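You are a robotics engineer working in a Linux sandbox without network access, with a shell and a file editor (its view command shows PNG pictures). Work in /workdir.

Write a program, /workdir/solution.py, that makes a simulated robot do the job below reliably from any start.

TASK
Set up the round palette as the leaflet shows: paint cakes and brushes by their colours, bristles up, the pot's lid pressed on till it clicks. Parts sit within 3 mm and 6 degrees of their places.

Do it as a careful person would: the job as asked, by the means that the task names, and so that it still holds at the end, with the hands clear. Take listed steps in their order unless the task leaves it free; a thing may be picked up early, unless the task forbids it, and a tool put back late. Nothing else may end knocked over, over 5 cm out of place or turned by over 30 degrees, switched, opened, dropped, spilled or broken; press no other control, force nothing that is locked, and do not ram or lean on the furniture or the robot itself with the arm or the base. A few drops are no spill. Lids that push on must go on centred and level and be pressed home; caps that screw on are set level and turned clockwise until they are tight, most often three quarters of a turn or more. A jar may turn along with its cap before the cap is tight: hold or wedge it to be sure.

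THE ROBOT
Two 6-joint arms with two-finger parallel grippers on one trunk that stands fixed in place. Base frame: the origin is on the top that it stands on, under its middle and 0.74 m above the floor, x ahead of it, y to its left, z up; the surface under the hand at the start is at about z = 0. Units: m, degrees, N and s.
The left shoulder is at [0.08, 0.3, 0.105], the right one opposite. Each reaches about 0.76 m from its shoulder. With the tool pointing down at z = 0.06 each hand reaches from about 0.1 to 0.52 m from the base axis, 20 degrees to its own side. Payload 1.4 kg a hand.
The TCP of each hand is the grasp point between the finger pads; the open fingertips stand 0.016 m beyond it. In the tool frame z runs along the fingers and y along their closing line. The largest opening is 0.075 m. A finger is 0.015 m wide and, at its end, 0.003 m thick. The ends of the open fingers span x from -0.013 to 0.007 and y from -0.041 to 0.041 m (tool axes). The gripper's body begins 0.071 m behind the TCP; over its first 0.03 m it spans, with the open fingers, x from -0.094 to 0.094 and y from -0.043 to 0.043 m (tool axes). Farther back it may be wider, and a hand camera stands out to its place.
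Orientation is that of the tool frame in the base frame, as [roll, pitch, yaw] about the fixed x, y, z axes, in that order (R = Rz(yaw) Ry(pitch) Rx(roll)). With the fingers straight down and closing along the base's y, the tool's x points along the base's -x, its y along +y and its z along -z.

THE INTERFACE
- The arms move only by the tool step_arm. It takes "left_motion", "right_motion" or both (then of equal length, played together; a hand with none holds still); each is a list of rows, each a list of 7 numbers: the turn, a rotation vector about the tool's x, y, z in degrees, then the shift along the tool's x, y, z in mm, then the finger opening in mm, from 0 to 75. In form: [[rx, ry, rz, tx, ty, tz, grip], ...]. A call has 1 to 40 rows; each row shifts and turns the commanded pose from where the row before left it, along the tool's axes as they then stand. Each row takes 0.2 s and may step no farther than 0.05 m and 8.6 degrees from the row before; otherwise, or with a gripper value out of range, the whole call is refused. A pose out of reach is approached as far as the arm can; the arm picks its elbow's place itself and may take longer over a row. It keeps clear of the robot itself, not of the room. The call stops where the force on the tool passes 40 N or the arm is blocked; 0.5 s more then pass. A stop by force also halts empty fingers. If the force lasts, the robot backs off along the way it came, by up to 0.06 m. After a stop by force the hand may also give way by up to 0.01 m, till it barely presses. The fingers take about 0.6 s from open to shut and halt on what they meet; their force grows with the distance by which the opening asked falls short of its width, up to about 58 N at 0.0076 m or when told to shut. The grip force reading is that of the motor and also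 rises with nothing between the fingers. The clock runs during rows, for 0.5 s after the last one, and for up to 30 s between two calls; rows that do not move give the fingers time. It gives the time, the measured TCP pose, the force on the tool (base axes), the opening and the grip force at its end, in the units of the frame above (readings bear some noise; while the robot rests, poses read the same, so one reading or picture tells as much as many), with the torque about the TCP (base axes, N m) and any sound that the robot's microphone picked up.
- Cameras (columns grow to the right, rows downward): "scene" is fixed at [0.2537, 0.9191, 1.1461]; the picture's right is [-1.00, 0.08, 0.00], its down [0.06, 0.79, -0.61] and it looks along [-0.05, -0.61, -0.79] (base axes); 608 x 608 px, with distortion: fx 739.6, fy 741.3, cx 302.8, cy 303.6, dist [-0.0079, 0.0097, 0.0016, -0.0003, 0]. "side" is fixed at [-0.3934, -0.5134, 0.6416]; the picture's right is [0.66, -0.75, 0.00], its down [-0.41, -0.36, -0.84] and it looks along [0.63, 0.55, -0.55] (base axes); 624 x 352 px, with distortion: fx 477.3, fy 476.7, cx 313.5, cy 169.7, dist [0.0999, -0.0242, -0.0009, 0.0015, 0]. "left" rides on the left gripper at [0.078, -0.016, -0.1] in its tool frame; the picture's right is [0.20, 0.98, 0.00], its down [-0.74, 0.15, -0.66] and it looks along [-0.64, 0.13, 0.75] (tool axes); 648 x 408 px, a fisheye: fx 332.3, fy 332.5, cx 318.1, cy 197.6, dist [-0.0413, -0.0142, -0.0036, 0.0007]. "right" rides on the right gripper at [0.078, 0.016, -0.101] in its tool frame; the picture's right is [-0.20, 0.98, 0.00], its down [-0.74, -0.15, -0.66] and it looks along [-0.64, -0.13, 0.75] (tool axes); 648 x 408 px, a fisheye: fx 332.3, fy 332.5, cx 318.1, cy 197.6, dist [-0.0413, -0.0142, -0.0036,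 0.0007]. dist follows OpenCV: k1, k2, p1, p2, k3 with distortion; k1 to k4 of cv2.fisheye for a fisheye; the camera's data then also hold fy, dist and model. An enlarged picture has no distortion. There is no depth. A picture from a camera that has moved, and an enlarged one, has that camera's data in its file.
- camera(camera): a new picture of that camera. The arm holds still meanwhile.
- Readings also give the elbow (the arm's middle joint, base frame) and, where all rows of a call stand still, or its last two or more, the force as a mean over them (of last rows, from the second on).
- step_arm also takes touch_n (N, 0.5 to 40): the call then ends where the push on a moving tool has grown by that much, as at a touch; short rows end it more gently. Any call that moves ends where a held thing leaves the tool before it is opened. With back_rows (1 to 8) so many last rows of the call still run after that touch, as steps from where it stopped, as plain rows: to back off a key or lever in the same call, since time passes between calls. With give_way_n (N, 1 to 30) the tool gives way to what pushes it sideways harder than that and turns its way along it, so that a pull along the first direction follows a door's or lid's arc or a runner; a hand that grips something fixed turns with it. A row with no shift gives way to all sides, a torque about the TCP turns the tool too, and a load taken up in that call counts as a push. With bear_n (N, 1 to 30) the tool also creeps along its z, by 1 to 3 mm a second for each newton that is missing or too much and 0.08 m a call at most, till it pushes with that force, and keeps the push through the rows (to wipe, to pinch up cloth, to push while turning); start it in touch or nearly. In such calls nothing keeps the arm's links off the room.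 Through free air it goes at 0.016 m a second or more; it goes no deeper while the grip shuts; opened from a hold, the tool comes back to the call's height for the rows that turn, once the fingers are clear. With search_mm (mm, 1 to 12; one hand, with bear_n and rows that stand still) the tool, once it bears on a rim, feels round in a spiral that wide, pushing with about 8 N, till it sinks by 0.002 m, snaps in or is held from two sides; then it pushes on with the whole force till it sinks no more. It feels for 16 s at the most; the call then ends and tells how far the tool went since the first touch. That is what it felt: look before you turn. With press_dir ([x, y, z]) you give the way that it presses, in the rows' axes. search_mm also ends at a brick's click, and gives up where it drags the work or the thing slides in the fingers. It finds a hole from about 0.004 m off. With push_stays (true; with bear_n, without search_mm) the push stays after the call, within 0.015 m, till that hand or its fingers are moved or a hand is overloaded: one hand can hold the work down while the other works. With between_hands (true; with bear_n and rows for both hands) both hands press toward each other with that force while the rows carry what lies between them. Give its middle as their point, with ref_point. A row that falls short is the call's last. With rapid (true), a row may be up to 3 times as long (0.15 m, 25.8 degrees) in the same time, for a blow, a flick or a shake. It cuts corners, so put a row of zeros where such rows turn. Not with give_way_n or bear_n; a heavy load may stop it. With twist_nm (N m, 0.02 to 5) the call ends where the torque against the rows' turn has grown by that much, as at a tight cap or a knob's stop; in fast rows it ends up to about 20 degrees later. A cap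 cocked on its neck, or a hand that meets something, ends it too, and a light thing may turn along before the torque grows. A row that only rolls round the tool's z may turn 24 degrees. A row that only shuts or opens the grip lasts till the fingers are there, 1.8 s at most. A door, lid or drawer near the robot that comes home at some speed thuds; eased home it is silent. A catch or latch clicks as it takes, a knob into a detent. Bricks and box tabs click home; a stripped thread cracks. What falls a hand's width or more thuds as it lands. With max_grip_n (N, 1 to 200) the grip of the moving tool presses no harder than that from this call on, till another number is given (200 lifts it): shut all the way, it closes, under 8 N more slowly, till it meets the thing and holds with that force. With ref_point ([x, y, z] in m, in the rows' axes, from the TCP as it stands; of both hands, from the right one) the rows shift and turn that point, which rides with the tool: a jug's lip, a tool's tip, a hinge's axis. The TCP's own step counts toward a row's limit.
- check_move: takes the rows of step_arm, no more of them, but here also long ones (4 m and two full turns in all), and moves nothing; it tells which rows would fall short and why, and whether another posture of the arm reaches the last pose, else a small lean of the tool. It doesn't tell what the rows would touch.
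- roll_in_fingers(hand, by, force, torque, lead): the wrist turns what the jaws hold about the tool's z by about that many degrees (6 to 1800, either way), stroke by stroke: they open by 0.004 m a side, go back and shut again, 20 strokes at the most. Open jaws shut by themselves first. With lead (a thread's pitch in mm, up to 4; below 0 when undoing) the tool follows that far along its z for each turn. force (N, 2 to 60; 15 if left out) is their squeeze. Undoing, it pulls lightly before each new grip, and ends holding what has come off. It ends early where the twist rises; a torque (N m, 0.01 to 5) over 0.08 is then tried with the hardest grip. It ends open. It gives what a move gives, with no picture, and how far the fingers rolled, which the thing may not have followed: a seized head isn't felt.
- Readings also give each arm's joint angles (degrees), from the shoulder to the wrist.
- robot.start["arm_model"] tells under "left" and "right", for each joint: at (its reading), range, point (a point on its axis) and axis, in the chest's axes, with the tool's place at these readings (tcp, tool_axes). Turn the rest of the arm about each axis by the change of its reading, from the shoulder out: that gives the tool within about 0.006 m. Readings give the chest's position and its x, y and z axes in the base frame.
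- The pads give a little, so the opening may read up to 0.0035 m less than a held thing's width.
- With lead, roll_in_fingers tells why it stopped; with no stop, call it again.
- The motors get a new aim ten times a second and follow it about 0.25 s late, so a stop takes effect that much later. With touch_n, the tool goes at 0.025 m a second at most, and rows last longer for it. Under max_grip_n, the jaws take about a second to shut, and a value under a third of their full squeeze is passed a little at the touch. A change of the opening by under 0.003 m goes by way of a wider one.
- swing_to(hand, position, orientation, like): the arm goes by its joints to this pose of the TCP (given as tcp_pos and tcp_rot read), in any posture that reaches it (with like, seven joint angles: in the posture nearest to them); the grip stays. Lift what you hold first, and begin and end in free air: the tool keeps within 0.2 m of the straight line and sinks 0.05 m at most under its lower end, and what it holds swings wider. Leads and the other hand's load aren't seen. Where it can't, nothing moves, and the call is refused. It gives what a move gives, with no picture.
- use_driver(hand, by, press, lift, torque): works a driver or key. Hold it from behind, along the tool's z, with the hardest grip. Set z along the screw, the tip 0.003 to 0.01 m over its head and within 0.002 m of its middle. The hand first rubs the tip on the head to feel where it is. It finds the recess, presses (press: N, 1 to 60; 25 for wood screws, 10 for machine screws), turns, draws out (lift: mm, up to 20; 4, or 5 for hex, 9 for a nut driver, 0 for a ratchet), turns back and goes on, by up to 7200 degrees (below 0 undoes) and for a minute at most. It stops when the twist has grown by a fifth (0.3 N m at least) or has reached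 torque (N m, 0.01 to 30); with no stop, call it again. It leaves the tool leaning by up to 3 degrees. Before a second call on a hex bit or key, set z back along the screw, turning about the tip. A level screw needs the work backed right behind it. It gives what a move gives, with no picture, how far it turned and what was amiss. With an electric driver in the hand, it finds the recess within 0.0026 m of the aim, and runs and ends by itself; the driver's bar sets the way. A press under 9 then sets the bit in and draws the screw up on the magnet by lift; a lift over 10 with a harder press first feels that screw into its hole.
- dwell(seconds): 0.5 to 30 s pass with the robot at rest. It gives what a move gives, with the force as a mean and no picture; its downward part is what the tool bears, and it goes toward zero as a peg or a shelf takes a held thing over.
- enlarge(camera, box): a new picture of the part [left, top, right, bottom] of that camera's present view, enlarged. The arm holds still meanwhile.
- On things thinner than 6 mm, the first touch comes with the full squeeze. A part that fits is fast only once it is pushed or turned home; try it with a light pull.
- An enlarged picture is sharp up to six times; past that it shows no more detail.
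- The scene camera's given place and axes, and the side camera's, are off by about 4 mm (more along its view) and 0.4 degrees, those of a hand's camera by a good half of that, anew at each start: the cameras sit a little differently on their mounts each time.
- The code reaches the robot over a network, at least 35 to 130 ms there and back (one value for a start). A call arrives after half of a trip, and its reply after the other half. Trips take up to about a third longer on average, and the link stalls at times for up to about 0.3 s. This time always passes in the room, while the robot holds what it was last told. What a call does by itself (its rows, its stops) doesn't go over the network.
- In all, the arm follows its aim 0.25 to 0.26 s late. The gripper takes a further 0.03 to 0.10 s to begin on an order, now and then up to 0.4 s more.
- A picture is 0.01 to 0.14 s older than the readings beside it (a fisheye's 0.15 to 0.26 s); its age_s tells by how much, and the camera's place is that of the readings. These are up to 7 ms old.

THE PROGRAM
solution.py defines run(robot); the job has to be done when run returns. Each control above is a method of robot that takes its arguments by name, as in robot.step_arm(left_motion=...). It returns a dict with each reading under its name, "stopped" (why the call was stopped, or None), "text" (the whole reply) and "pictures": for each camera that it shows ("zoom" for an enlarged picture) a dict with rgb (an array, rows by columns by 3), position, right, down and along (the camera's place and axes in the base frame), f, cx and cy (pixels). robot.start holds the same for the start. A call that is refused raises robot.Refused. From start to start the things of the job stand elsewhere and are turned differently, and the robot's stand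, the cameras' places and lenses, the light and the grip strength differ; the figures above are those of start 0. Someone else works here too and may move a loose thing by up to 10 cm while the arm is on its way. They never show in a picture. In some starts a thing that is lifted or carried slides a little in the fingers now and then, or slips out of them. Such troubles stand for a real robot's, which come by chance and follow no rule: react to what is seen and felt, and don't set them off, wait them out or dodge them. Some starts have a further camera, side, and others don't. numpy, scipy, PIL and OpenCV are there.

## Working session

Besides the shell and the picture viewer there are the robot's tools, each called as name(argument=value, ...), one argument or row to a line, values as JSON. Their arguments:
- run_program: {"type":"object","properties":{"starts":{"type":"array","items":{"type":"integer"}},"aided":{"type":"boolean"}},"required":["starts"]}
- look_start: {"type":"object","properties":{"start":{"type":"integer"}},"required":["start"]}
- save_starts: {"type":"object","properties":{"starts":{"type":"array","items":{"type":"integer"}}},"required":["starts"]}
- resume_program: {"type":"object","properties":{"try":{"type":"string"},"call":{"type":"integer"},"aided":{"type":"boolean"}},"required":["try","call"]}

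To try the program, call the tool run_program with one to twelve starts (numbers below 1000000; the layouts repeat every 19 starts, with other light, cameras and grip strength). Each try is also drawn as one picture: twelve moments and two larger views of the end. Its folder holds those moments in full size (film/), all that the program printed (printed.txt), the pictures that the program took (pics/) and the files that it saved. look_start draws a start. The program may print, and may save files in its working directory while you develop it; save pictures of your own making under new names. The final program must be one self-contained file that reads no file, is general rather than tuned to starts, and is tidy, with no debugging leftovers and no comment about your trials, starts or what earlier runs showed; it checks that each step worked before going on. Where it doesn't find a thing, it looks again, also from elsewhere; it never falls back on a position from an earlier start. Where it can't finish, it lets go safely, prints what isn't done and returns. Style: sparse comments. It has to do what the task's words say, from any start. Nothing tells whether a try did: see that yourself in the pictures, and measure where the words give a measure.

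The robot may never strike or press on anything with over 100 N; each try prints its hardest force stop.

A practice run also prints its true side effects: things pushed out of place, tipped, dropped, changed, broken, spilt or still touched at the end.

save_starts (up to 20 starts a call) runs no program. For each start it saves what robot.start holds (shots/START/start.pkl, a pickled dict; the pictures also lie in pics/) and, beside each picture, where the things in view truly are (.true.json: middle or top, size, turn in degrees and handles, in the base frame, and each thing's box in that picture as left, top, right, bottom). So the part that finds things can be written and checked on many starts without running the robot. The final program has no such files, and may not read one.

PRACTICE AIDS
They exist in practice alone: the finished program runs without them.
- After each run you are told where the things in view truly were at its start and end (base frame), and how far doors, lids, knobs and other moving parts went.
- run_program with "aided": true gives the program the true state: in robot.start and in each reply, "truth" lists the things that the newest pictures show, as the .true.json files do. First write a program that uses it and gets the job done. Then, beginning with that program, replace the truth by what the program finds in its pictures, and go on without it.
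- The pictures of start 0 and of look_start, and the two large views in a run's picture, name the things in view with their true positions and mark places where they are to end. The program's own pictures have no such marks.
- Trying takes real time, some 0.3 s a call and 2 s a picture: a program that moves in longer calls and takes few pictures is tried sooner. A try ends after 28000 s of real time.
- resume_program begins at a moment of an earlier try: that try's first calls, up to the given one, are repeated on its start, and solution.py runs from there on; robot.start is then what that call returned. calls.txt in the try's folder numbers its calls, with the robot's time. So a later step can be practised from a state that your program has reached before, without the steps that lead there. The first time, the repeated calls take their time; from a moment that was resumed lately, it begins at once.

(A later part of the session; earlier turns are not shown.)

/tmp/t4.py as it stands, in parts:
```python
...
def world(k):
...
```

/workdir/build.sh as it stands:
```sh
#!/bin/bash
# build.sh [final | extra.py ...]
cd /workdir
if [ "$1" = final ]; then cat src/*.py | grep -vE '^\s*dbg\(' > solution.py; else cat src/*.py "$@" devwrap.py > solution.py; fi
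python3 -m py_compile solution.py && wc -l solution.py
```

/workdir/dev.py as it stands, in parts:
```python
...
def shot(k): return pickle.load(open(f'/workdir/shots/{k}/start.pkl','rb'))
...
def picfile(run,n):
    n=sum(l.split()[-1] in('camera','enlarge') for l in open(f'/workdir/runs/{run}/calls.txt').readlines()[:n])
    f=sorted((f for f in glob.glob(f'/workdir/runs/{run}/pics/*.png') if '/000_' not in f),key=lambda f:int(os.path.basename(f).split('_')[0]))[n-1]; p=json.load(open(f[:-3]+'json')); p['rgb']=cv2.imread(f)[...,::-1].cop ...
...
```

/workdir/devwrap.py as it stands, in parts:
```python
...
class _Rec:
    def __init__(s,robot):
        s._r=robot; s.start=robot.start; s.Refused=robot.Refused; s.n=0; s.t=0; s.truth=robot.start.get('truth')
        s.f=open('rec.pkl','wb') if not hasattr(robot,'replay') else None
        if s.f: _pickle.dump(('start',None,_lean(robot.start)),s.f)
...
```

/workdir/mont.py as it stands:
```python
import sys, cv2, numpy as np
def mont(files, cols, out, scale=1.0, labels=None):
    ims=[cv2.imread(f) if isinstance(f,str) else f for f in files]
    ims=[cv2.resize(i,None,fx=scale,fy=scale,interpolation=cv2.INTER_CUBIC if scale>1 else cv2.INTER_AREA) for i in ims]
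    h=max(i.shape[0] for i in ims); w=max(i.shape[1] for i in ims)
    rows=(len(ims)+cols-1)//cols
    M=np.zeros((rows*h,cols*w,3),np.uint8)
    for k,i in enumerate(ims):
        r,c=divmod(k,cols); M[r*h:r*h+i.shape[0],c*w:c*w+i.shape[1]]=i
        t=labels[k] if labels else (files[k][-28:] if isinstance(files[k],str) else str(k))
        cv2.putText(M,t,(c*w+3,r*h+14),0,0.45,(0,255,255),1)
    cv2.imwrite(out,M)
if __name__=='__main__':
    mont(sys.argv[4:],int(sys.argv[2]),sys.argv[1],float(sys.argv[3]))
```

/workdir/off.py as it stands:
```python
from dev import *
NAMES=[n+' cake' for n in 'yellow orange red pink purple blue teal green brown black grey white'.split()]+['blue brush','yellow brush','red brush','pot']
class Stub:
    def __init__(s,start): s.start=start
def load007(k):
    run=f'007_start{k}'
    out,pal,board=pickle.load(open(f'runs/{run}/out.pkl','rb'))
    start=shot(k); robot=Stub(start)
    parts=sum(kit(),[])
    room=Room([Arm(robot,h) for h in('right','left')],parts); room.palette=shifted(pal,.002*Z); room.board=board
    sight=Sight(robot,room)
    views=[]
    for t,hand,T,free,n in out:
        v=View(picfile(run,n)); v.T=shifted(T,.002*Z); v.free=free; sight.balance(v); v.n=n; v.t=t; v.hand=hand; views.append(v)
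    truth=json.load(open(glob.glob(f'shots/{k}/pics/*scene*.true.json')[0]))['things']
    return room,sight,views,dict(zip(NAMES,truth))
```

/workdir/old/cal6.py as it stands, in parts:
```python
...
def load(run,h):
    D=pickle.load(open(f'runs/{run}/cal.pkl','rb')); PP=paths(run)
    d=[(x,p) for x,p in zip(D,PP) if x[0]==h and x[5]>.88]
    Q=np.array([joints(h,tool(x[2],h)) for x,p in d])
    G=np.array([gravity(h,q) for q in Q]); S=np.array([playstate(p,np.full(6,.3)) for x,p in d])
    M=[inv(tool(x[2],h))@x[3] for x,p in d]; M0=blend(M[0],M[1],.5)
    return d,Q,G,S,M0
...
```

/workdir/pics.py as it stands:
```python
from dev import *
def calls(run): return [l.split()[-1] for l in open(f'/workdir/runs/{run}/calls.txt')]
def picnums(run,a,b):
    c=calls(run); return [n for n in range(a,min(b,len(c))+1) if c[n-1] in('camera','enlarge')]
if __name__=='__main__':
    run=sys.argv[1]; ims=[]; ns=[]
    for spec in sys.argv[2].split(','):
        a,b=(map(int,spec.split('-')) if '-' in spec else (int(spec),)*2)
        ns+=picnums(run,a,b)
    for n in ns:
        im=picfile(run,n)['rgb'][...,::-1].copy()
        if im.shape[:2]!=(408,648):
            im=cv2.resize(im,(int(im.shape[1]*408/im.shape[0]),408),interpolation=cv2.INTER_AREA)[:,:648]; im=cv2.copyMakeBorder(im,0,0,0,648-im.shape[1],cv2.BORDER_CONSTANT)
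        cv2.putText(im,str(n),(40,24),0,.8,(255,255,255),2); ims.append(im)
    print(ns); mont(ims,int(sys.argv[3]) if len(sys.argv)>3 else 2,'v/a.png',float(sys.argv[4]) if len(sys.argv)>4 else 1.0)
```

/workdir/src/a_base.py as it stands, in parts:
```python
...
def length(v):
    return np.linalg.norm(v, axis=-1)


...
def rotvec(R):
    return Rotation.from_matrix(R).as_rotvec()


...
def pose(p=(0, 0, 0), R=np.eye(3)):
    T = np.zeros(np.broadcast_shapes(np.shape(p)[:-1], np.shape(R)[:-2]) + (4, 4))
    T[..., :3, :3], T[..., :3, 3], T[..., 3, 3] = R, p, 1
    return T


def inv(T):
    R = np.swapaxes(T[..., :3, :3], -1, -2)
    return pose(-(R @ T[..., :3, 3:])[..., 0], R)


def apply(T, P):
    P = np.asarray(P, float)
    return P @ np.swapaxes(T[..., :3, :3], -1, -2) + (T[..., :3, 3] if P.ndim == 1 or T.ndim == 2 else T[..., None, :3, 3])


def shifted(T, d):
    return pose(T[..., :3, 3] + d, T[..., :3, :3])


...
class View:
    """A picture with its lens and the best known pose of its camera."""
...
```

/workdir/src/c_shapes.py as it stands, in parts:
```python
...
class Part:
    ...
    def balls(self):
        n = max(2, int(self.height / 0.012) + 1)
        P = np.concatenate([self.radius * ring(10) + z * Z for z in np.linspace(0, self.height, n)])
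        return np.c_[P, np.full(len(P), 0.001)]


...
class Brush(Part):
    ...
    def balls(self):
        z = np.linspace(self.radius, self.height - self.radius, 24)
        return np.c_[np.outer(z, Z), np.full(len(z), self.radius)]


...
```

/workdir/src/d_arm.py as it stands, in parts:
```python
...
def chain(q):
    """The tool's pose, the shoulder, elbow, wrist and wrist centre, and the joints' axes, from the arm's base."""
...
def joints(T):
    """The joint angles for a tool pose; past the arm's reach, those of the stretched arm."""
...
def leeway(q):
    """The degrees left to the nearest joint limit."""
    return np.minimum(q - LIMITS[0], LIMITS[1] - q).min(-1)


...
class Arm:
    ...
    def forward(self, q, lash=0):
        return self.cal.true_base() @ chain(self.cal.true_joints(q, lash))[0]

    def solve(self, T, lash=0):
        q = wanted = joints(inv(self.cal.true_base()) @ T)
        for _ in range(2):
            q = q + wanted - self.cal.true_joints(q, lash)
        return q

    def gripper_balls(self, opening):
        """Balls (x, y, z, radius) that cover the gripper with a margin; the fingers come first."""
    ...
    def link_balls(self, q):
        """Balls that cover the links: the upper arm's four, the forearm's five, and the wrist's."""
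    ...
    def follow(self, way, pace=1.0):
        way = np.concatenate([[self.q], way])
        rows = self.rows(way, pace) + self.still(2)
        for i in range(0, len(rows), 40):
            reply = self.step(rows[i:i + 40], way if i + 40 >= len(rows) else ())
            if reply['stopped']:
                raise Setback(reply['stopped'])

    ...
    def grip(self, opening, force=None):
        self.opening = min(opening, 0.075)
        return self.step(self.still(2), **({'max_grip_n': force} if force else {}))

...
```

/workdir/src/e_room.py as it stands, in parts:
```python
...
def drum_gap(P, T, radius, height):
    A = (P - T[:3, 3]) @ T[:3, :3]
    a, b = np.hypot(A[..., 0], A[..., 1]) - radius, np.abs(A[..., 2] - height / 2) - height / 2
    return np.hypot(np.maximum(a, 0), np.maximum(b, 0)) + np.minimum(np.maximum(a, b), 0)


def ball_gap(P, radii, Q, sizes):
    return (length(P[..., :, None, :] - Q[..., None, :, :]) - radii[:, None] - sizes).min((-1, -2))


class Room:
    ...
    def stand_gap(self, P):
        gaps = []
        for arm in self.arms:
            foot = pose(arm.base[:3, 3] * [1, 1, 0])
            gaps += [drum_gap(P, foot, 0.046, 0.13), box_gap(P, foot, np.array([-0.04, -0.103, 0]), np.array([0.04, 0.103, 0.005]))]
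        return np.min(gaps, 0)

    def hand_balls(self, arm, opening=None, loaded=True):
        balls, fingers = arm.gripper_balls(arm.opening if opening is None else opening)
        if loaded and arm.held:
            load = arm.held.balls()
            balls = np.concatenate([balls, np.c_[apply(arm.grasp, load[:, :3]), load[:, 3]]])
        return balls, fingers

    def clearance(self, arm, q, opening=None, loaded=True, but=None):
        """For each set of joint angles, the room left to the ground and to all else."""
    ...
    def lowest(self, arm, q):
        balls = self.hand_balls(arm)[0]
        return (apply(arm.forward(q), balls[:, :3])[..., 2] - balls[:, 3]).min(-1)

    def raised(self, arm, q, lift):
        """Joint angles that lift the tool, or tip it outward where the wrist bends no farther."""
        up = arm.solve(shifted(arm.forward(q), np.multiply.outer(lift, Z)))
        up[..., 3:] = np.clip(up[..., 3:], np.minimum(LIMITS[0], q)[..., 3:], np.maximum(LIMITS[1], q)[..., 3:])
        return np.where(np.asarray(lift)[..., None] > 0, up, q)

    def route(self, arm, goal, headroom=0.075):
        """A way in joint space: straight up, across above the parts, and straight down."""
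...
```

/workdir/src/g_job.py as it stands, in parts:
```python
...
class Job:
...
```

```bash
cd /workdir && S='s/np.float64//; s/array//g; s/ +/ /g'; awk '/===== brown cake call 5/,/call 555/' runs/009_start15/dev.log | sed -E "$S" | cut -c1-170 | head -14; echo; grep -n -B12 -A12 "SETBACK pot it is not where it was call 920" runs/009_start15/dev.log | sed -E "$S" | cut -c1-170; echo; grep -B14 -A8 "nowhere to be seen call 652" runs/009_start9/dev.log | sed -E "$S" | cut -c1-170; grep "found" runs/009_start15/dev.log | head -18 | sed -E "$S"
```

```text
===== brown cake call 551 cost inf None
SETBACK brown cake there is no way to grasp it call 551
 confirm brown cake 0.83 colour 0.2 [-0.356 -0.1279 0.0282] 0.0
===== brown cake call 555 cost 38 ('left', False, (0.044), ([-58., 6., 119., 54., -0., -85.]), ([-68., 10., 117., 52., -1., -16.]))
===== brown cake call 555 cost 38 ('left', False, (0.044), ([-58., 6., 119., 54., -0., -85.]), ([-68., 10., 117., 52., -1., -16.]))
===== brown cake call 555 cost 38 ('left', False, (0.044), ([-58., 6., 119., 54., -0., -85.]), ([-68., 10., 117., 52., -1., -16.]))
===== brown cake call 555 cost 38 ('left', False, (0.044), ([-58., 6., 119., 54., -0., -85.]), ([-68., 10., 117., 52., -1., -16.]))
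===== brown cake call 555 cost 38 ('left', False, (0.044), ([-58., 6., 119., 54., -0., -85.]), ([-68., 10., 117., 52., -1., -16.]))
===== brown cake call 555 cost 38 ('left', False, (0.044), ([-58., 6., 119., 54., -0., -85.]), ([-68., 10., 117., 52., -1., -16.]))
===== brown cake call 555 cost 38 ('left', False, (0.044), ([-58., 6., 119., 54., -0., -85.]), ([-68., 10., 117., 52., -1., -16.]))
===== brown cake call 555 cost 38 ('left', False, (0.044), ([-58., 6., 119., 54., -0., -85.]), ([-68., 10., 117., 52., -1., -16.]))
===== brown cake call 555 cost 38 ('left', False, (0.044), ([-58., 6., 119., 54., -0., -85.]), ([-68., 10., 117., 52., -1., -16.]))
===== brown cake call 555 cost 38 ('left', False, (0.044), ([-58., 6., 119., 54., -0., -85.]), ([-68., 10., 117., 52., -1., -16.]))
===== brown cake call 555 cost 38 ('left', False, (0.044), ([-58., 6., 119., 54., -0., -85.]), ([-68., 10., 117., 52., -1., -16.]))

690- confirm pot 0.59 colour 0.5 [ 0.1682 -0.2464 0.0234] 0.0
691- lower 14.6 [ 0.0817 -0.2942 15.9589] [ 0.2 -0.3 0.3]
692- lower 7.0 [-0.1616 0.3515 6.1303] [ 1.2 -0.4 0.8]
693- lower -0.0 [-0.2011 0.0403 0.1346] [0.4 0.2 0.7]
694- gripped 0.0491 [ 0.1634 -0.4879 -0.0612] [ 1.9 -0.5 1.5]
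695- held 0.56 [-0.0354 -0.6651 0.3604 0.0131 -0.3707 0.0028] 0.0491
696- held 0.57 [ 0.0925 -0.0959 0.0236 0.013 -0.1215 0.0006] 0.0491
697- lower 12.2 [ 0.496 -0.3005 13.7097] [-0.5 1.2 -1.3]
698- lower 4.7 [-0.3329 0.2578 2.781 ] [ 1.5 -0.6 -0.2]
699- lower -0.0 [-0.3121 -0.2296 1.5867] [ 0.3 -0.5 0.5]
700-found pot [ 0.1496 -0.0055 0.0382] tilt 136 ['0.42'] 1
701- confirm pot 0.01 colour 4.0 [-0.0466 -0.2938 -0.011 ] 0.5
702:SETBACK pot it is not where it was call 920
703-found pot [ 0.5094 -0.0897 0.0363] tilt 124 ['0.50', '0.59'] 2
704- confirm pot 0.15 colour 2.9 [ 1.9326 2.861 -0.1632] 4.3
705-SETBACK pot it is not where it was call 928
706-found pot [ 0.5095 -0.2437 0.026 ] tilt 79 ['0.46', '0.37'] 1
707- confirm pot 0.18 colour 4.3 [ 1.7181 -2.357 -0.2777] 4.8
708-SETBACK pot it is not where it was call 934
709-found pot [0.3566 0.0383 0.0496] tilt 151 ['0.37', '0.54'] 2
710- confirm pot 0.35 colour 0.9 [ 1.2263 1.7081 -5.0715] 18.1
711-found pot [0.3584 0.0407 0.0399] tilt 0 ['0.79', '0.50'] 2
712-===== pot call 942 cost 39 ('left', False, (0.064), ([ -34., 26., 86., 67., -1., -102.]), ([ -34., 26., 86., 67., -1., -102.]))
713- confirm purple cake 0.98 colour 0.4 [-0.0026 0.1802 0.0768] 0.0
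714- confirm pot 0.59 colour 2.1 [-0.0289 -0.8463 0.0074] 0.0

found orange cake [ 0.1228 -0.0815 0.008 ] tilt 0 ['0.87'] 1
 confirm orange cake 0.88 colour 0.4 [ 0.0961 0.4395 -0.1718] 0.0
===== orange cake call 601 cost 28 ('right', False, (0.044), ([ 67., 1., 127., 53., -2., 37.]), ([ 66., 2., 126., 53., -2., 37.]))
 confirm orange cake 0.85 colour 0.5 [0.46 0.2821 0.0444] 0.0
 confirm orange cake 0.80 colour 0.8 [ 0.4254 -0.0967 -0.0261] 0.0
 lower 6.9 [ 0.065 -1.1835 7.048 ] [-0.7 0.3 0.3]
 lower -0.0 [-0.2697 -0.8004 -0.0258] [-0.5 -0.7 -0.3]
 gripped 0.0291 [-0.0743 -0.415 -0.3434] [-0.2 0.5 -0.3]
 held 0.87 [-0.2345 0.0154 0.223 0.014 0.1836 -0.0002] 0.0291
 held 0.87 [-0.0294 -0.198 -0.0282 0.0214 0.193 0.0006] 0.0291
 lower 11.9 [ 0.0238 -0.0908 12.4311] [ 0. -0.6 0. ]
 lower 3.4 [-0.1139 0.3438 3.324 ] [ 0.1 -0.2 1. ]
 lower -0.0 [-0.1224 -0.067 0.3311] [ 0.4 0.3 -0.7]
found orange cake [ 0.1253 -0.0797 0.008 ] tilt 0 ['0.78'] 1
SETBACK yellow cake it is nowhere to be seen call 652
found yellow cake [ 0.3125 -0.1222 0.0198] tilt 0 ['0.51'] 12
 confirm yellow cake 0.87 colour 0.4 [ 0.1894 0.2662 -0.0395] 0.0
===== yellow cake call 678 cost 32 ('right', False, (0.044), ([ 26., 11., 114., 57., -2., 87.]), ([ 65., 15., 111., 55., -2., 85.]))
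 confirm yellow cake 0.86 colour 0.1 [ 0.2787 -0.4972 -0.0211] 0.0
 confirm lid 0.94 colour 0.1 [-0.0454 0.4416 0.4352] 0.0
 confirm yellow cake 0.85 colour 0.5 [ 0.1634 -0.6633 0.0324] 0.0
 confirm green cake 0.96 colour 0.3 [-0.056 -0.1106 0.234 ] 0.0
 confirm lid 0.95 colour 0.2 [ 0.2464 -0.317 0.3708] 0.0
found pot [0.3719 0.0509 0.0401] tilt 0 ['0.69'] 14
found blue brush [ 0.2566 -0.5599 0.0268] tilt 90 ['0.64'] 14
found yellow brush [ 0.2568 -0.6061 0.0251] tilt 91 ['0.71', '0.48'] 14
found red brush [ 0.2558 -0.5138 0.026 ] tilt 90 ['0.58'] 14
found dish [0.2943 0.2728 0.009 ] tilt 0 ['0.63'] 14
found lid [ 0.4796 -0.4502 0.0185] tilt 0 ['0.85'] 14
found pink cake [0.1527 0.1822 0.0155] tilt 43 ['0.80'] 14
found red cake [ 0.2172 -0.3859 0.0195] tilt 0 ['0.88'] 14
found orange cake [ 0.2205 -0.4514 0.0196] tilt 0 ['0.87'] 14
found yellow cake [ 0.2869 -0.4509 0.0196] tilt 0 ['0.82'] 14
found green cake [ 0.3359 -0.4281 0.0197] tilt 0 ['0.44'] 14
found teal cake [0.2357 0.0462 0.0199] tilt 0 ['0.49'] 14
found blue cake [ 0.1801 -0.0359 0.02 ] tilt 0 ['0.87'] 14
found purple cake [0.2976 0.2108 0.0201] tilt 0 ['0.94'] 14
found white cake [0.2444 0.1272 0.0199] tilt 0 ['0.79'] 14
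found grey cake [ 0.3299 -0.0085 0.0198] tilt 0 ['0.85'] 14
found black cake [0.172 0.0828 0.0201] tilt 0 ['0.87', '0.40'] 14
found brown cake [0.1687 0.0351 0.02 ] tilt 0 ['0.87'] 14
```

```bash
cd /workdir && python3 pics.py 009_start15 546-555,916-920 2
```

```text
[547, 551, 553, 555, 916, 918, 920]
```

View /workdir/v/a.png

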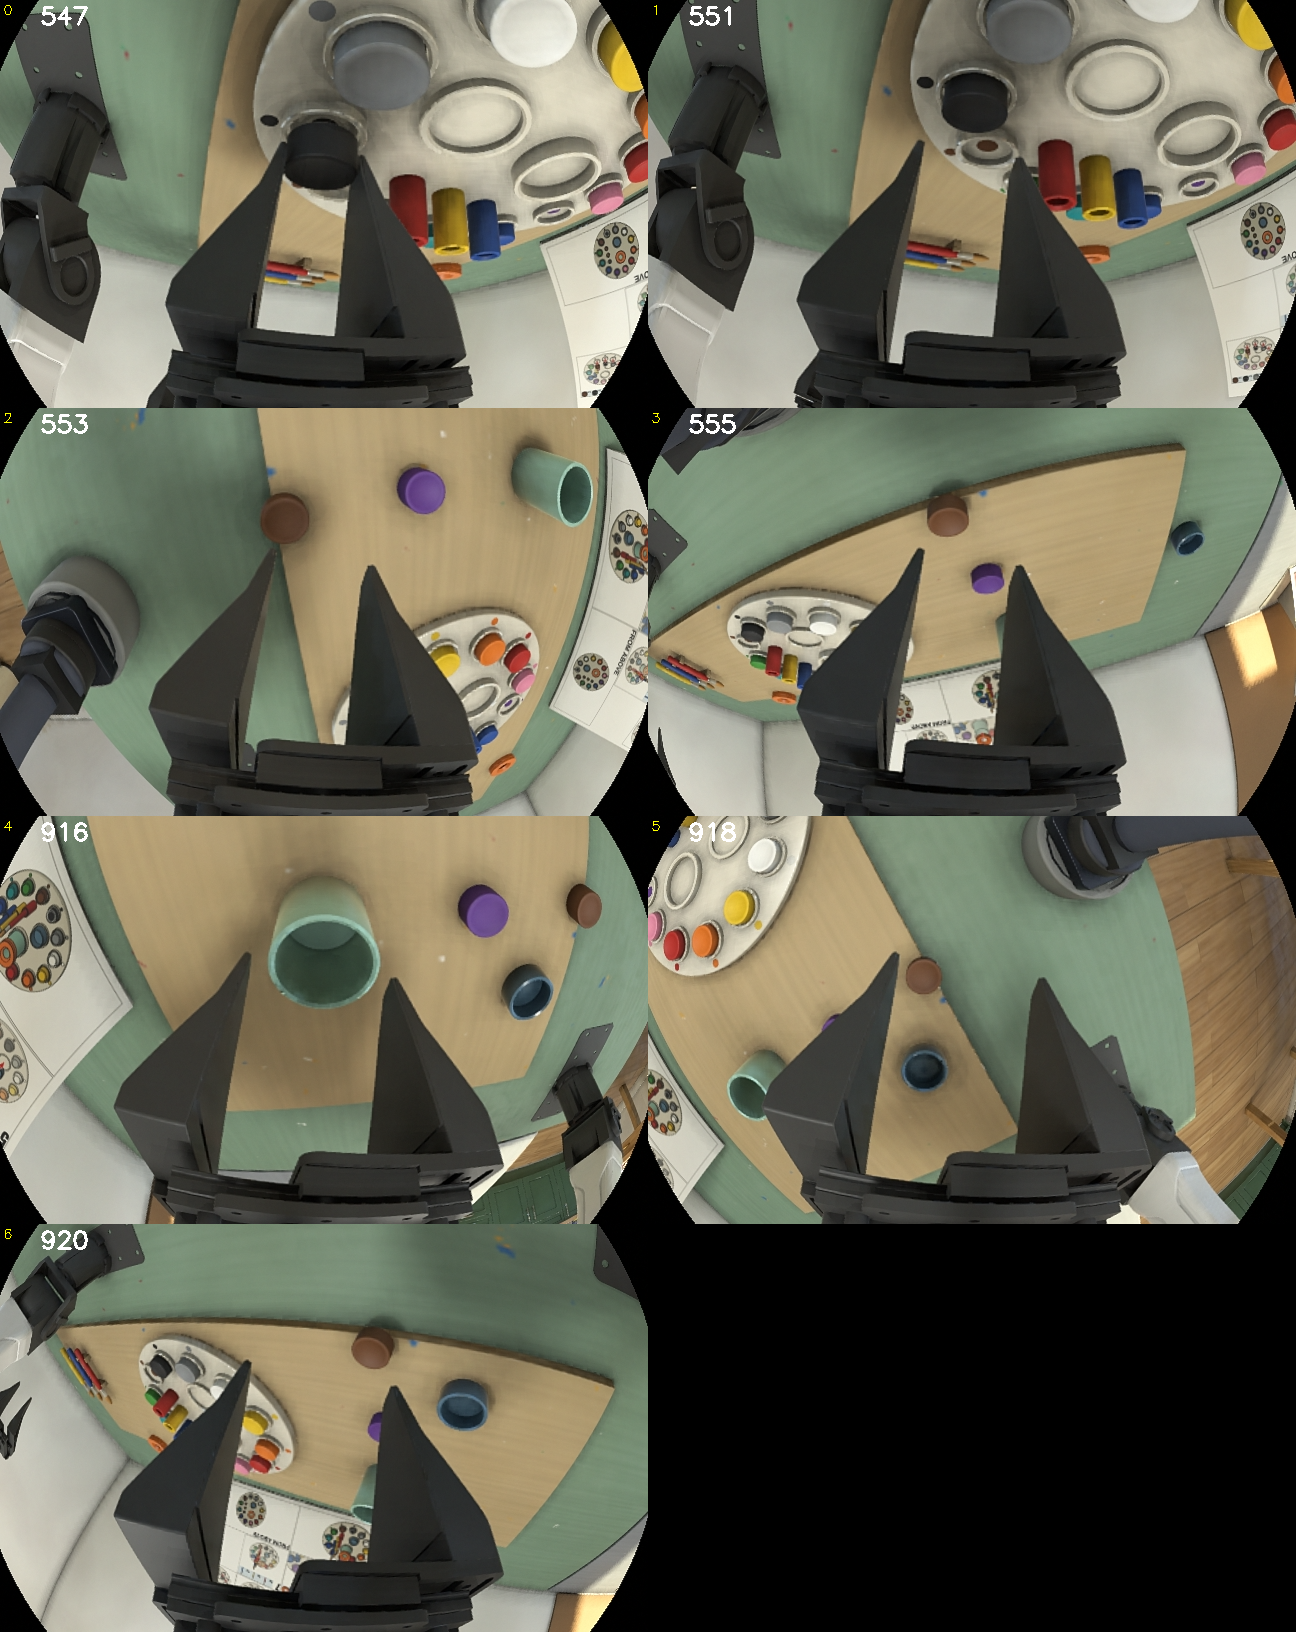

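```bash
cd /workdir && S='s/np.float64//; s/array//g; s/ +/ /g'; awk '/===== blue brush call 78/,/call 826/' runs/009_start18/dev.log | sed -E "$S" | cut -c1-150 | head -44; python3 - <<'E'
from dev import *
for k in range(19):
    s=shot(k); print(k,{c:np.round(p['position'],2).tolist() for c,p in s['pictures'].items() if c in('scene','side')}, round(s['pictures']['scene']['f']), s['pictures']['scene']['rgb'].shape[:2])
E
```

```text
===== blue brush call 783 cost 31 ('right', True, (0.026000000000000002), ([-27., 26., 100., 73., 10., -21.]), ([ 1., -11., 143., 8., -61., -44.]))
 confirm blue brush 0.95 colour 0.6 [ 0.0177 0.2163 -2.3048] 0.5
 confirm red brush 0.86 colour 0.7 [-0.2889 0.5562 -0.8022] 1.9
 confirm blue brush 0.94 colour 0.6 [-0.8051 -0.7081 -0.1736] 1.0
 confirm red brush 0.85 colour 0.6 [-0.7128 -0.2874 -0.3065] 0.8
 lower 13.5 [ 0.577 1.0603 14.5285] [ 0.4 0.8 -0.1]
 lower 5.5 [-0.6413 -0.6888 5.135 ] [ 1.2 -0.8 0.3]
 lower -0.0 [ 0.1299 -0.1834 1.6568] [-1.2 -0.7 0.3]
 gripped 0.011 [ 0.3803 0.3007 -1.1315] [-0.3 -0.1 0.2]
 held 0.88 [-0.0261 0.4634 -1.0827 0.0078 0.1185 -0.0212] 0.011
 held 0.89 [-0.2463 -0.6333 0.1371 0.0253 -0.0249 -0.0629] 0.011
 palette 0.98 28 [ 1.6697 1.4283 0.1743 -0.0392 0.0271 0.3163]
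SETBACK blue brush the palette is not in sight call 797
===== blue brush call 797 cost 20 ('right', True, (0.026000000000000002), ([ 11., -12., 119., 44., -40., -46.]), ([ 11., -9., 129., 31., -41., -47.]))
 lower 14.9 [-0.2689 -0.3637 14.8356] [ 1.3 -0.6 0.9]
 lower 5.8 [0.3634 0.0154 5.3085] [ 0. -0.2 0.5]
 lower -0.0 [-0.5184 0.6524 0.8064] [-0.5 -0.5 1.3]
 gripped 0.0002 [0.4512 0.5249 1.0261] [0.6 0. 0.2]
SETBACK blue brush the grasp missed call 807
 confirm blue brush 0.16 colour 5.9 [ 2.228 -1.4439 -3.6308] 2.7
found blue brush [ 0.3845 -0.0889 0.0337] tilt 101 ['0.84', '0.63'] 2
===== blue brush call 811 cost inf ('right', True, (0.026000000000000002), ([ 23., 105., 75., -176., -8., 67.]), ([ 1., -11., 143., 8., -61., -44.]))
SETBACK blue brush there is no way to grasp it call 811
 confirm blue brush 0.10 colour 5.4 [ 2.2599 -0.1255 -0.5625] 5.2
found blue brush [ 0.3844 -0.0902 0.0366] tilt 99 ['0.69'] 2
===== blue brush call 815 cost inf ('right', True, (0.026000000000000002), ([ 22., 103., 78., -177., -10., 67.]), ([ 1., -11., 143., 8., -61., -44.]))
SETBACK blue brush there is no way to grasp it call 815
===== blue brush call 815 cost 53 ('right', True, (0.026000000000000002), ([ 64., -36., 117., 69., 30., -90.]), ([ 3., -11., 140., 14., -57., -46.]))
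 lower 14.7 [-2.7622 -6.1611 13.1391] [ 0.6 0.7 -0.2]
 lower 5.8 [-0.933 -2.9955 4.8343] [0. 0.1 1.5]
 lower -0.0 [1.1582 1.8536 0.4823] [-0.4 0.2 -0.6]
 gripped 0.0001 [-0.5263 0.5389 -0.3044] [0.4 0.1 0.2]
SETBACK blue brush the grasp missed call 826
0 {'scene': [0.25, 0.92, 1.15], 'side': [-0.39, -0.51, 0.64]} 740 (608, 608)
1 {'scene': [-0.17, -0.69, 0.85], 'side': [-0.3, 0.55, 0.53]} 579 (608, 608)
2 {'scene': [-0.15, 0.3, 0.93], 'side': [-0.3, 0.97, 0.56]} 611 (608, 608)
3 {'scene': [0.28, 0.89, 1.13], 'side': [-0.13, 0.86, 0.33]} 723 (608, 608)
4 {'scene': [0.51, -0.54, 0.94], 'side': [-0.98, 1.59, 0.97]} 539 (608, 608)
5 {'scene': [0.62, 1.27, 1.01], 'side': [-0.28, 0.75, 0.92]} 805 (608, 608)
6 {'scene': [0.5, 0.97, 0.91], 'side': [-0.15, 0.78, 0.38]} 778 (608, 608)
7 {'scene': [0.05, -0.62, 0.94], 'side': [-0.1, 0.83, 0.33]} 578 (608, 608)
8 {'scene': [0.55, -0.63, 0.93], 'side': [-0.18, -0.5, 1.37]} 524 (608, 608)
9 {'scene': [-0.11, 0.65, 0.79], 'side': [-0.04, 1.23, 0.6]} 550 (608, 608)
10 {'scene': [-0.02, -0.6, 0.91], 'side': [-0.51, 0.86, 0.6]} 623 (608, 608)
11 {'scene': [-0.03, 0.86, 0.93], 'side': [-0.89, 0.98, 0.72]} 805 (608, 608)
12 {'scene': [-0.07, 0.93, 0.94], 'side': [0.31, 1.2, 0.42]} 805 (608, 608)
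13 {'scene': [-0.11, 0.91, 0.82], 'side': [-0.49, 1.33, 0.5]} 805 (608, 608)
14 {'scene': [-0.05, 0.29, 0.95], 'side': [0.17, 0.76, 0.39]} 567 (608, 608)
15 {'scene': [-0.12, -0.6, 0.94], 'side': [-0.68, 0.69, 0.55]} 572 (608, 608)
16 {'scene': [-0.17, -0.5, 0.88], 'side': [-0.24, 1.04, 0.57]} 549 (608, 608)
17 {'scene': [-0.03, 0.87, 1.03], 'side': [0.14, 0.85, 0.32]} 805 (608, 608)
18 {'scene': [0.51, -0.6, 0.89], 'side': [-0.58, 0.84, 0.52]} 529 (608, 608)
```

```bash
cd /workdir && python3 pics.py 009_start18 785-803 2 0.9
```

```text
[785, 787, 795, 797, 799, 801]
```

View /workdir/v/a.png

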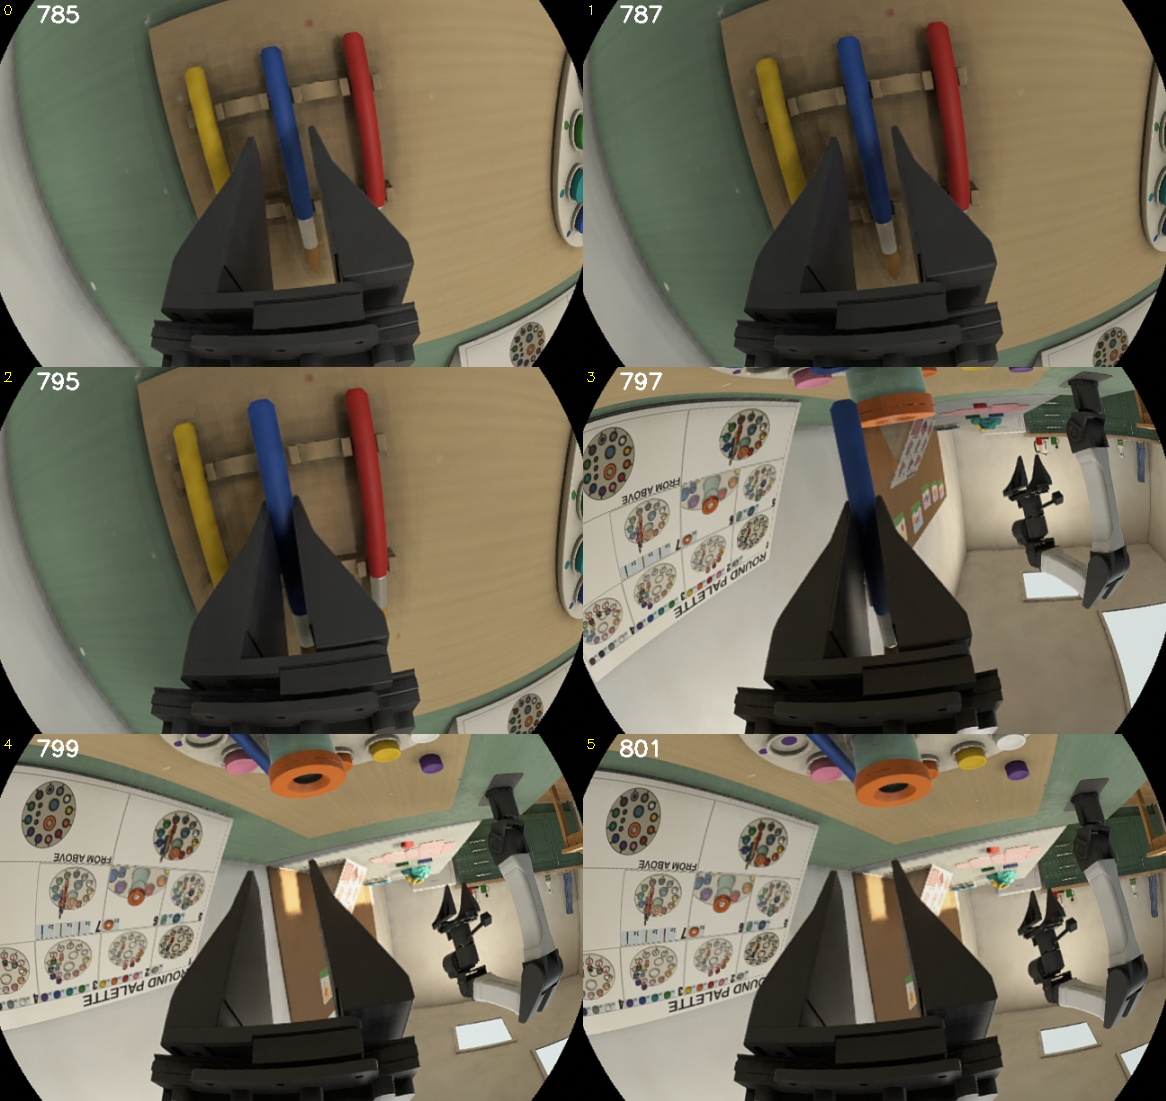

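```bash
cd /workdir && cp /tmp/t4.py world.py && cat > /tmp/r1.py <<'E'
import sys; sys.path.insert(0,'/workdir')
from world import *
def qof(run,n,arm):
    v=View(picfile(run,n)); return joints(inv(arm.base)@v.T@inv(arm.cal.mount))
room=world(15); arm=room.arms[1]
arm.q=qof('009_start15',555,arm); print(arm.q, room.clearance(arm,arm.q[None]), leeway(arm.q), room.lowest(arm,arm.q))
goal=arm.solve(shifted(arm.forward(np.array([-58.,6,119,54,0,-85])),.03*Z))
print(room.route(arm,goal) is None)
up=room.raised(arm,arm.q,np.linspace(0,.2,11)); print(up.round()); print(room.clearance(arm,up))
w=np.linspace(arm.q,goal,14); print(np.c_[w.round(),np.array(room.clearance(arm,w)).T*1e3])
room=world(0); arm=room.arms[1]
for q in ([87,-28,152,52,45,80],[105,-16,154,51,35,-77],[95,-12,147,53,53,61],[85,-30,152,51,44,77],[32,-29,149,60,2,37],[93,-19,150,50,50,58]):
    q=np.array([q],float); balls,f=room.hand_balls(arm,.044); P=apply(arm.forward(q),balls[:,:3]); links,s=arm.link_balls(q)
    G=length(P[0][f:,None]-links[0][None,:7])-balls[f:,3:]-s[:7]; i,j=np.unravel_index(G.argmin(),G.shape)
    st=room.stand_gap(P[0])-balls[:,3]
    print(q[0],'link gap %.0f'%(G.min()*1e3),balls[f+i],j,'stand %.0f'%(st.min()*1e3),balls[st.argmin()],'wrist-stand',((room.stand_gap(links[:,5:])-s[5:]).min()*1e3).round(),'wrist-upper %.0f'%(ball_gap(links[:,8:],s[8:],links[:,:3],s[:3])[0]*1e3))
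E
python3 /tmp/r1.py
```

```text
[-82.818  -2.644 104.935  74.307 -19.557 -49.861] (array([0.108]), array([0.031])) 6.692530067734779 0.1080781608066945
True
[[-83.  -3. 105.  74. -20. -50.]
 [-83.  -2. 100.  79. -20. -50.]
 [-83.  -2.  95.  81. -20. -50.]
 [-83.  -1.  89.  81. -20. -50.]
 [-83.   1.  83.  81. -20. -50.]
 [-83.   2.  76.  81. -20. -50.]
 [-83.   5.  69.  81. -20. -50.]
 [-83.   8.  60.  81. -20. -50.]
 [-83.  12.  49.  81. -20. -50.]
 [-83.  19.  32.  81. -20. -50.]
 [-83.  20.  28.  81. -20. -50.]]
(array([0.108, 0.128, 0.149, 0.168, 0.187, 0.208, 0.231, 0.257, 0.285, 0.317, 0.33 ]), array([ 0.031,  0.032,  0.027,  0.017,  0.007,  0.   , -0.004, -0.003,  0.005,  0.024,  0.026]))
[[-83.     -3.    105.     74.    -20.    -50.    108.078  30.792]
 [-81.     -2.    106.     73.    -18.    -53.    102.947  22.345]
 [-79.     -2.    106.     72.    -17.    -55.     97.949  14.597]
 [-77.     -1.    107.     71.    -15.    -58.     93.074   7.956]
 [-75.     -1.    108.     70.    -14.    -61.     87.938   2.948]
 [-73.     -0.    108.     69.    -12.    -63.     81.58    0.153]
 [-71.      0.    109.     68.    -11.    -66.     74.526   0.057]
 [-69.      1.    110.     67.     -9.    -69.     67.607   2.846]
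 [-68.      1.    111.     66.     -8.    -71.     61.138   8.341]
 [-66.      2.    111.     65.     -6.    -74.     55.358  16.113]
 [-64.      2.    112.     64.     -5.    -77.     50.17   25.676]
 [-62.      3.    113.     63.     -3.    -80.     45.408  31.884]
 [-60.      3.    113.     62.     -2.    -82.     41.231  27.099]
 [-58.      4.    114.     61.     -0.    -85.     37.103  22.564]]
[ 87. -28. 152.  52.  45.  80.] link gap 71 [-0.044  0.    -0.166  0.038] 0 stand 18 [ 0.086 -0.018 -0.109  0.024] wrist-stand 61.0 wrist-upper 67
[105. -16. 154.  51.  35. -77.] link gap 67 [-0.044  0.    -0.166  0.038] 0 stand 20 [-0.094  0.045 -0.06   0.005] wrist-stand 57.0 wrist-upper 63
[ 95. -12. 147.  53.  53.  61.] link gap 73 [ 0.086 -0.018 -0.109  0.024] 0 stand 8 [ 0.086 -0.018 -0.109  0.024] wrist-stand 86.0 wrist-upper 83
[ 85. -30. 152.  51.  44.  77.] link gap 73 [-0.044  0.    -0.166  0.038] 0 stand 22 [ 0.086 -0.018 -0.109  0.024] wrist-stand 62.0 wrist-upper 69
[ 32. -29. 149.  60.   2.  37.] link gap 11 [ 0.086 -0.018 -0.109  0.024] 0 stand -6 [ 0.086 -0.018 -0.109  0.024] wrist-stand 66.0 wrist-upper 67
[ 93. -19. 150.  50.  50.  58.] link gap 73 [ 0.086 -0.018 -0.109  0.024] 0 stand 4 [ 0.086 -0.018 -0.109  0.024] wrist-stand 75.0 wrist-upper 77
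```

```bash
cd /workdir && sed -i "s/if not hasattr(robot,'replay') else None/if getattr(robot,'replay',False) is not True else None/" devwrap.py && cat > ex3.py <<'E'


def run(robot):
    import pickle
    job = Job(robot); arm = job.arms[1]
    arm.follow(np.array([[30, -15, 105, 70, 0, 0.]]), 0.8)
    arm.follow(np.array([[30, -12, 122, 66, 0, 0.]]), 0.6)
    arm.grip(0.044)
    rng = np.random.default_rng(int(abs(arm.q[0]) * 1e4) % 1000); out = []
    while len(out) < 260:
        q = rng.uniform([20, -50, 110, 10, -65, -110], [40, 15, 166, 80, 65, 110])
        T = arm.base @ chain(q)[0]
        if not 0.015 < T[2, 3] < 0.13 or T[2, 2] > -0.3: continue
        balls, f = arm.gripper_balls(0.044); P = apply(T, balls[:, :3])
        links, s = arm.link_balls(q[None])
        g = min((drum_gap(P, pose(arm.base[:3, 3] * [1, 1, 0]), 0.046, 0.13) - balls[:, 3]).min(), ball_gap(P[None, f:], balls[f:, 3], links[:, :7], s[:7])[0])
        if not -0.015 < g < 0.05: continue
        D = inv(arm.reading) @ T
        r = robot.check_move(left_motion=[np.r_[np.degrees(rotvec(D[:3, :3])), D[:3, 3] * 1000, 44].tolist()])
        out.append((q, r['text']))
        if len(out) < 4: print(q.round(), round(g, 3), r['text'], [k for k in r if k != 'text'])
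    pickle.dump(out, open('out.pkl', 'wb'))
E
./build.sh ex3.py
```

```text
1887 solution.py
```

run_program(
  starts=[0,4],
  aided=true,
)

```text
start 0: the program ran to its end; ended at 20 s after 263 calls; force stops 0; side effects: none; picture: runs/010_start0/film.png
truly, at the start (base frame, m): paint cake middle [0.3, -0.258, 0.02], turned 51.0 degrees; paint cake middle [0.154, -0.194, 0.008], turned -7.0 degrees; paint cake middle [0.226, -0.178, 0.02], turned -90.0 degrees; paint cake middle [0.164, 0.434, 0.016], turned 141.0 degrees; paint cake middle [0.281, 0.48, 0.008], turned -66.0 degrees; paint cake middle [0.244, 0.225, 0.02], turned 76.0 degrees; paint cake middle [0.294, 0.263, 0.02], turned -90.0 degrees; paint cake middle [0.327, -0.158, 0.02], turned -55.0 degrees; paint cake middle [0.161, 0.257, 0.014], turned 134.0 degrees; paint cake middle [0.132, 0.371, 0.008], turned 119.0 degrees; paint cake middle [0.294, 0.214, 0.02], turned 104.0 degrees; paint cake middle [0.274, 0.353, 0.02], turned -161.0 degrees; round brush middle [0.287, -0.352, 0.028], turned -90.0 degrees; round brush middle [0.287, -0.398, 0.028], turned -90.0 degrees; round brush middle [0.287, -0.306, 0.028], turned -90.0 degrees; rinsing pot middle [0.433, 0.26, 0.04], turned 26.0 degrees
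truly, at the end (base frame, m): paint cake middle [0.3, -0.258, 0.02], turned 51.0 degrees; paint cake middle [0.154, -0.194, 0.008], turned -7.0 degrees; paint cake middle [0.226, -0.178, 0.02], turned -90.0 degrees; paint cake middle [0.164, 0.434, 0.016], turned 141.0 degrees; paint cake middle [0.281, 0.48, 0.008], turned -66.0 degrees; paint cake middle [0.244, 0.225, 0.02], turned 76.0 degrees; paint cake middle [0.294, 0.263, 0.02], turned -90.0 degrees; paint cake middle [0.327, -0.158, 0.02], turned -55.0 degrees; paint cake middle [0.161, 0.257, 0.014], turned 134.0 degrees; paint cake middle [0.132, 0.371, 0.008], turned 119.0 degrees; paint cake middle [0.294, 0.214, 0.02], turned 104.0 degrees; paint cake middle [0.274, 0.353, 0.02], turned -161.0 degrees; round brush middle [0.287, -0.352, 0.028], turned -90.0 degrees; round brush middle [0.287, -0.398, 0.028], turned -90.0 degrees; round brush middle [0.287, -0.306, 0.028], turned -90.0 degrees; rinsing pot middle [0.433, 0.26, 0.04], turned 26.0 degrees
[ 30. -20. 123.  65.  31.  40.] 0.049 every row is in reach ['stopped', 'every row is in reach', 'truth', 'pictures']
[ 31. -10. 150.  77.  33. -30.] -0.007 left hand would fall short: row 1 (row 1: the arm would meet the robot's body; short by 0.043 m and 15.0 degrees; no clear posture reaches the last pose from here; it does with the tool turned by [4.0, 9.0, -11.0] degrees about the base axes) ['stopped', 'left hand would fall short', 'truth', 'pictures']
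[ 25.  -5. 122.  70.  17.  20.] 0.022 every row is in reach ['stopped', 'every row is in reach', 'truth', 'pictures']
calls 263 t 6.1 real 48 cpu 3

start 4: the program ran to its end; ended at 17 s after 263 calls; force stops 0; side effects: none; picture: runs/010_start4/film.png
truly, at the start (base frame, m): paint cake middle [0.295, -0.343, 0.02], turned -90.0 degrees; paint cake middle [0.192, -0.326, 0.02], turned 26.0 degrees; paint cake middle [0.226, -0.278, 0.02], turned -90.0 degrees; paint cake middle [0.154, 0.338, 0.015], turned -92.0 degrees; paint cake middle [0.247, 0.285, 0.02], turned 165.0 degrees; paint cake middle [0.139, 0.079, 0.008], turned -179.0 degrees; paint cake middle [0.328, 0.162, 0.02], turned -123.0 degrees; paint cake middle [0.291, -0.293, 0.02], turned 100.0 degrees; paint cake middle [0.142, 0.17, 0.008], turned 104.0 degrees; paint cake middle [0.149, 0.264, 0.008], turned -42.0 degrees; paint cake middle [0.318, 0.108, 0.02], turned -114.0 degrees; paint cake middle [0.297, 0.228, 0.02], turned -90.0 degrees; round brush middle [0.287, -0.452, 0.028], turned -90.0 degrees; round brush middle [0.287, -0.498, 0.028], turned -90.0 degrees; round brush middle [0.287, -0.406, 0.028], turned -90.0 degrees; rinsing pot middle [0.407, 0.128, 0.04], turned -90.0 degrees
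truly, at the end (base frame, m): paint cake middle [0.295, -0.343, 0.02], turned -90.0 degrees; paint cake middle [0.192, -0.326, 0.02], turned 26.0 degrees; paint cake middle [0.226, -0.278, 0.02], turned -90.0 degrees; paint cake middle [0.154, 0.338, 0.015], turned -92.0 degrees; paint cake middle [0.247, 0.285, 0.02], turned 165.0 degrees; paint cake middle [0.139, 0.079, 0.008], turned -179.0 degrees; paint cake middle [0.328, 0.162, 0.02], turned -123.0 degrees; paint cake middle [0.291, -0.293, 0.02], turned 100.0 degrees; paint cake middle [0.142, 0.17, 0.008], turned 104.0 degrees; paint cake middle [0.149, 0.264, 0.008], turned -42.0 degrees; paint cake middle [0.318, 0.108, 0.02], turned -114.0 degrees; paint cake middle [0.297, 0.228, 0.02], turned -90.0 degrees; round brush middle [0.287, -0.452, 0.028], turned -90.0 degrees; round brush middle [0.287, -0.498, 0.028], turned -90.0 degrees; round brush middle [0.287, -0.406, 0.028], turned -90.0 degrees; rinsing pot middle [0.407, 0.128, 0.04], turned -90.0 degrees
[ 23. -25. 141.  65.  33.  77.] 0.048 every row is in reach ['stopped', 'every row is in reach', 'truth', 'pictures']
[ 32. -34. 136.  76.  -3.  83.] 0.039 every row is in reach ['stopped', 'every row is in reach', 'truth', 'pictures']
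[ 28. -28. 142.  59.  -6.  47.] 0.044 every row is in reach ['stopped', 'every row is in reach', 'truth', 'pictures']
calls 263 t 6.3 real 49 cpu 3
```

```bash
cd /workdir && cat > /tmp/r2.py <<'E'
import sys; sys.path.insert(0,'/workdir')
from world import *
import re, collections
for k in (0,4):
    out=pickle.load(open(f'runs/010_start{k}/out.pkl','rb'))
    room=world(k); arm=room.arms[1]
    print(k,collections.Counter(re.sub(r'[-\d.]+','',t)[:75] for q,t in out).most_common(5))
    q=np.array([o[0] for o in out]); bad=np.array(['body' in o[1] for o in out]); other=np.array(['short' in o[1] for o in out])&~bad
    q,bad=q[~other],bad[~other]
    T=arm.base@chain(q)[0]; balls,f=arm.gripper_balls(.044); P=apply(T,balls[:,:3])
    arm.cal.state*=0
    links,s=arm.link_balls(q)
    foot=pose(arm.base[:3,3]*[1,1,0])
    G=drum_gap(P,foot,.046,.13)-balls[:,3]
    cam=np.zeros(len(balls),bool); cam[-4:]=True
    gs=np.c_[G[:,cam].min(1),G[:,~cam].min(1),ball_gap(P[:,cam],balls[cam,3],links[:,:7],s[:7]),ball_gap(P[:,~cam],balls[~cam,3],links[:,:7],s[:7])]*1e3
    w=gs.argmin(1)
    for j,name in enumerate(['cam-stand','body-stand','cam-link','body-link']):
        m=w==j
        print(name,'bad',np.sort(gs[m&bad,j]).round()[-8:],'(%d)'%(m&bad).sum(),'ok',np.sort(gs[m&~bad,j]).round()[:8],'(%d)'%(m&~bad).sum())
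E
python3 /tmp/r2.py
```

```text
0 [('every row is in reach', 166), ("left hand would fall short: row  (row : the arm would meet the robot's body", 94)]
cam-stand bad [13. 13. 14. 15. 15. 20. 22. 37.] (38) ok [-1.  9. 11. 14. 16. 16. 17. 17.] (40)
body-stand bad [ 9. 15. 19. 20. 23. 30. 32. 33.] (43) ok [-1.  4.  7.  8. 10. 12. 12. 13.] (76)
cam-link bad [-10.  -9.  -8.  -8.  -6.  -6.  -6.  -2.] (13) ok [-5. -5. -4. -3. -1.  2.  3.  3.] (50)
body-link bad [] (0) ok [] (0)
4 [('every row is in reach', 172), ("left hand would fall short: row  (row : the arm would meet the robot's body", 88)]
cam-stand bad [25. 26. 28. 30. 30. 31. 37. 42.] (43) ok [ 5. 12. 12. 18. 19. 21. 21. 22.] (51)
body-stand bad [16. 19. 20. 23. 26. 39. 41. 49.] (37) ok [-7. -2. -2.  0.  2.  2.  4.  5.] (69)
cam-link bad [-8. -8. -2. -1.  5.  7. 15. 17.] (8) ok [-8. -4. -2.  1.  1.  6.  7.  7.] (51)
body-link bad [] (0) ok [50.] (1)
```

```bash
cd /workdir && cat > /tmp/r3.py <<'E'
import sys; sys.path.insert(0,'/workdir')
from world import *
from scipy.optimize import minimize
for k in (0,4):
    out=pickle.load(open(f'runs/010_start{k}/out.pkl','rb'))
    room=world(k); arm=room.arms[1]
    q=np.array([o[0] for o in out]); bad=np.array(['body' in o[1] for o in out])
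    balls,f=arm.gripper_balls(.044); cam=np.zeros(len(balls),bool); cam[-4:]=True
    foot=pose(arm.base[:3,3]*[1,1,0]); arm.cal.state*=0
    def gaps(x):
        qq=q+np.r_[0,0,0,x[:3]]
        T=arm.base@chain(qq)[0]; P=apply(T,balls[:,:3]); links,s=arm.link_balls(qq)
        G=drum_gap(P,foot,.046,.13)-balls[:,3]
        return np.c_[G[:,cam].min(1),G[:,~cam].min(1),ball_gap(P[:,cam],balls[cam,3],links[:,:7],s[:7])]*1e3-x[3:]
    def loss(x):
        g=gaps(x).min(1); return np.log1p(np.exp(np.where(bad,g,-g)/2)).sum()
    r=minimize(loss,[0,0,0,10,10,0],method='Powell'); g=gaps(r.x).min(1)
    print(k,r.x.round(1),'bad',np.sort(g[bad]).round()[-10:],'ok',np.sort(g[~bad]).round()[:10])
E
python3 /tmp/r3.py; python3 - <<'E'
import pickle
o=pickle.load(open('/workdir/runs/008_start15/out.pkl','rb')); print(type(o),len(o),[type(x) for x in o][:5])
E
grep -n "cal\b\|state" ex2.py | head
```

```text
0 [ 5.2  4.5 -3.2  6.4  0.3 -9.5] bad [ 2.  3.  3.  5.  5.  5.  6.  8. 11. 19.] ok [-13. -12. -10.  -6.  -4.  -3.  -3.  -3.  -2.  -2.]
4 [  5.4   6.8  -2.    9.9   0.9 -10.3] bad [ 6.  7.  7.  8.  8. 10. 12. 13. 33. 41.] ok [-23. -11.  -8.  -7.  -7.  -6.  -5.  -5.  -4.  -4.]
<class 'tuple'> 3 [<class 'list'>, <class 'numpy.ndarray'>, <class 'numpy.ndarray'>]
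```

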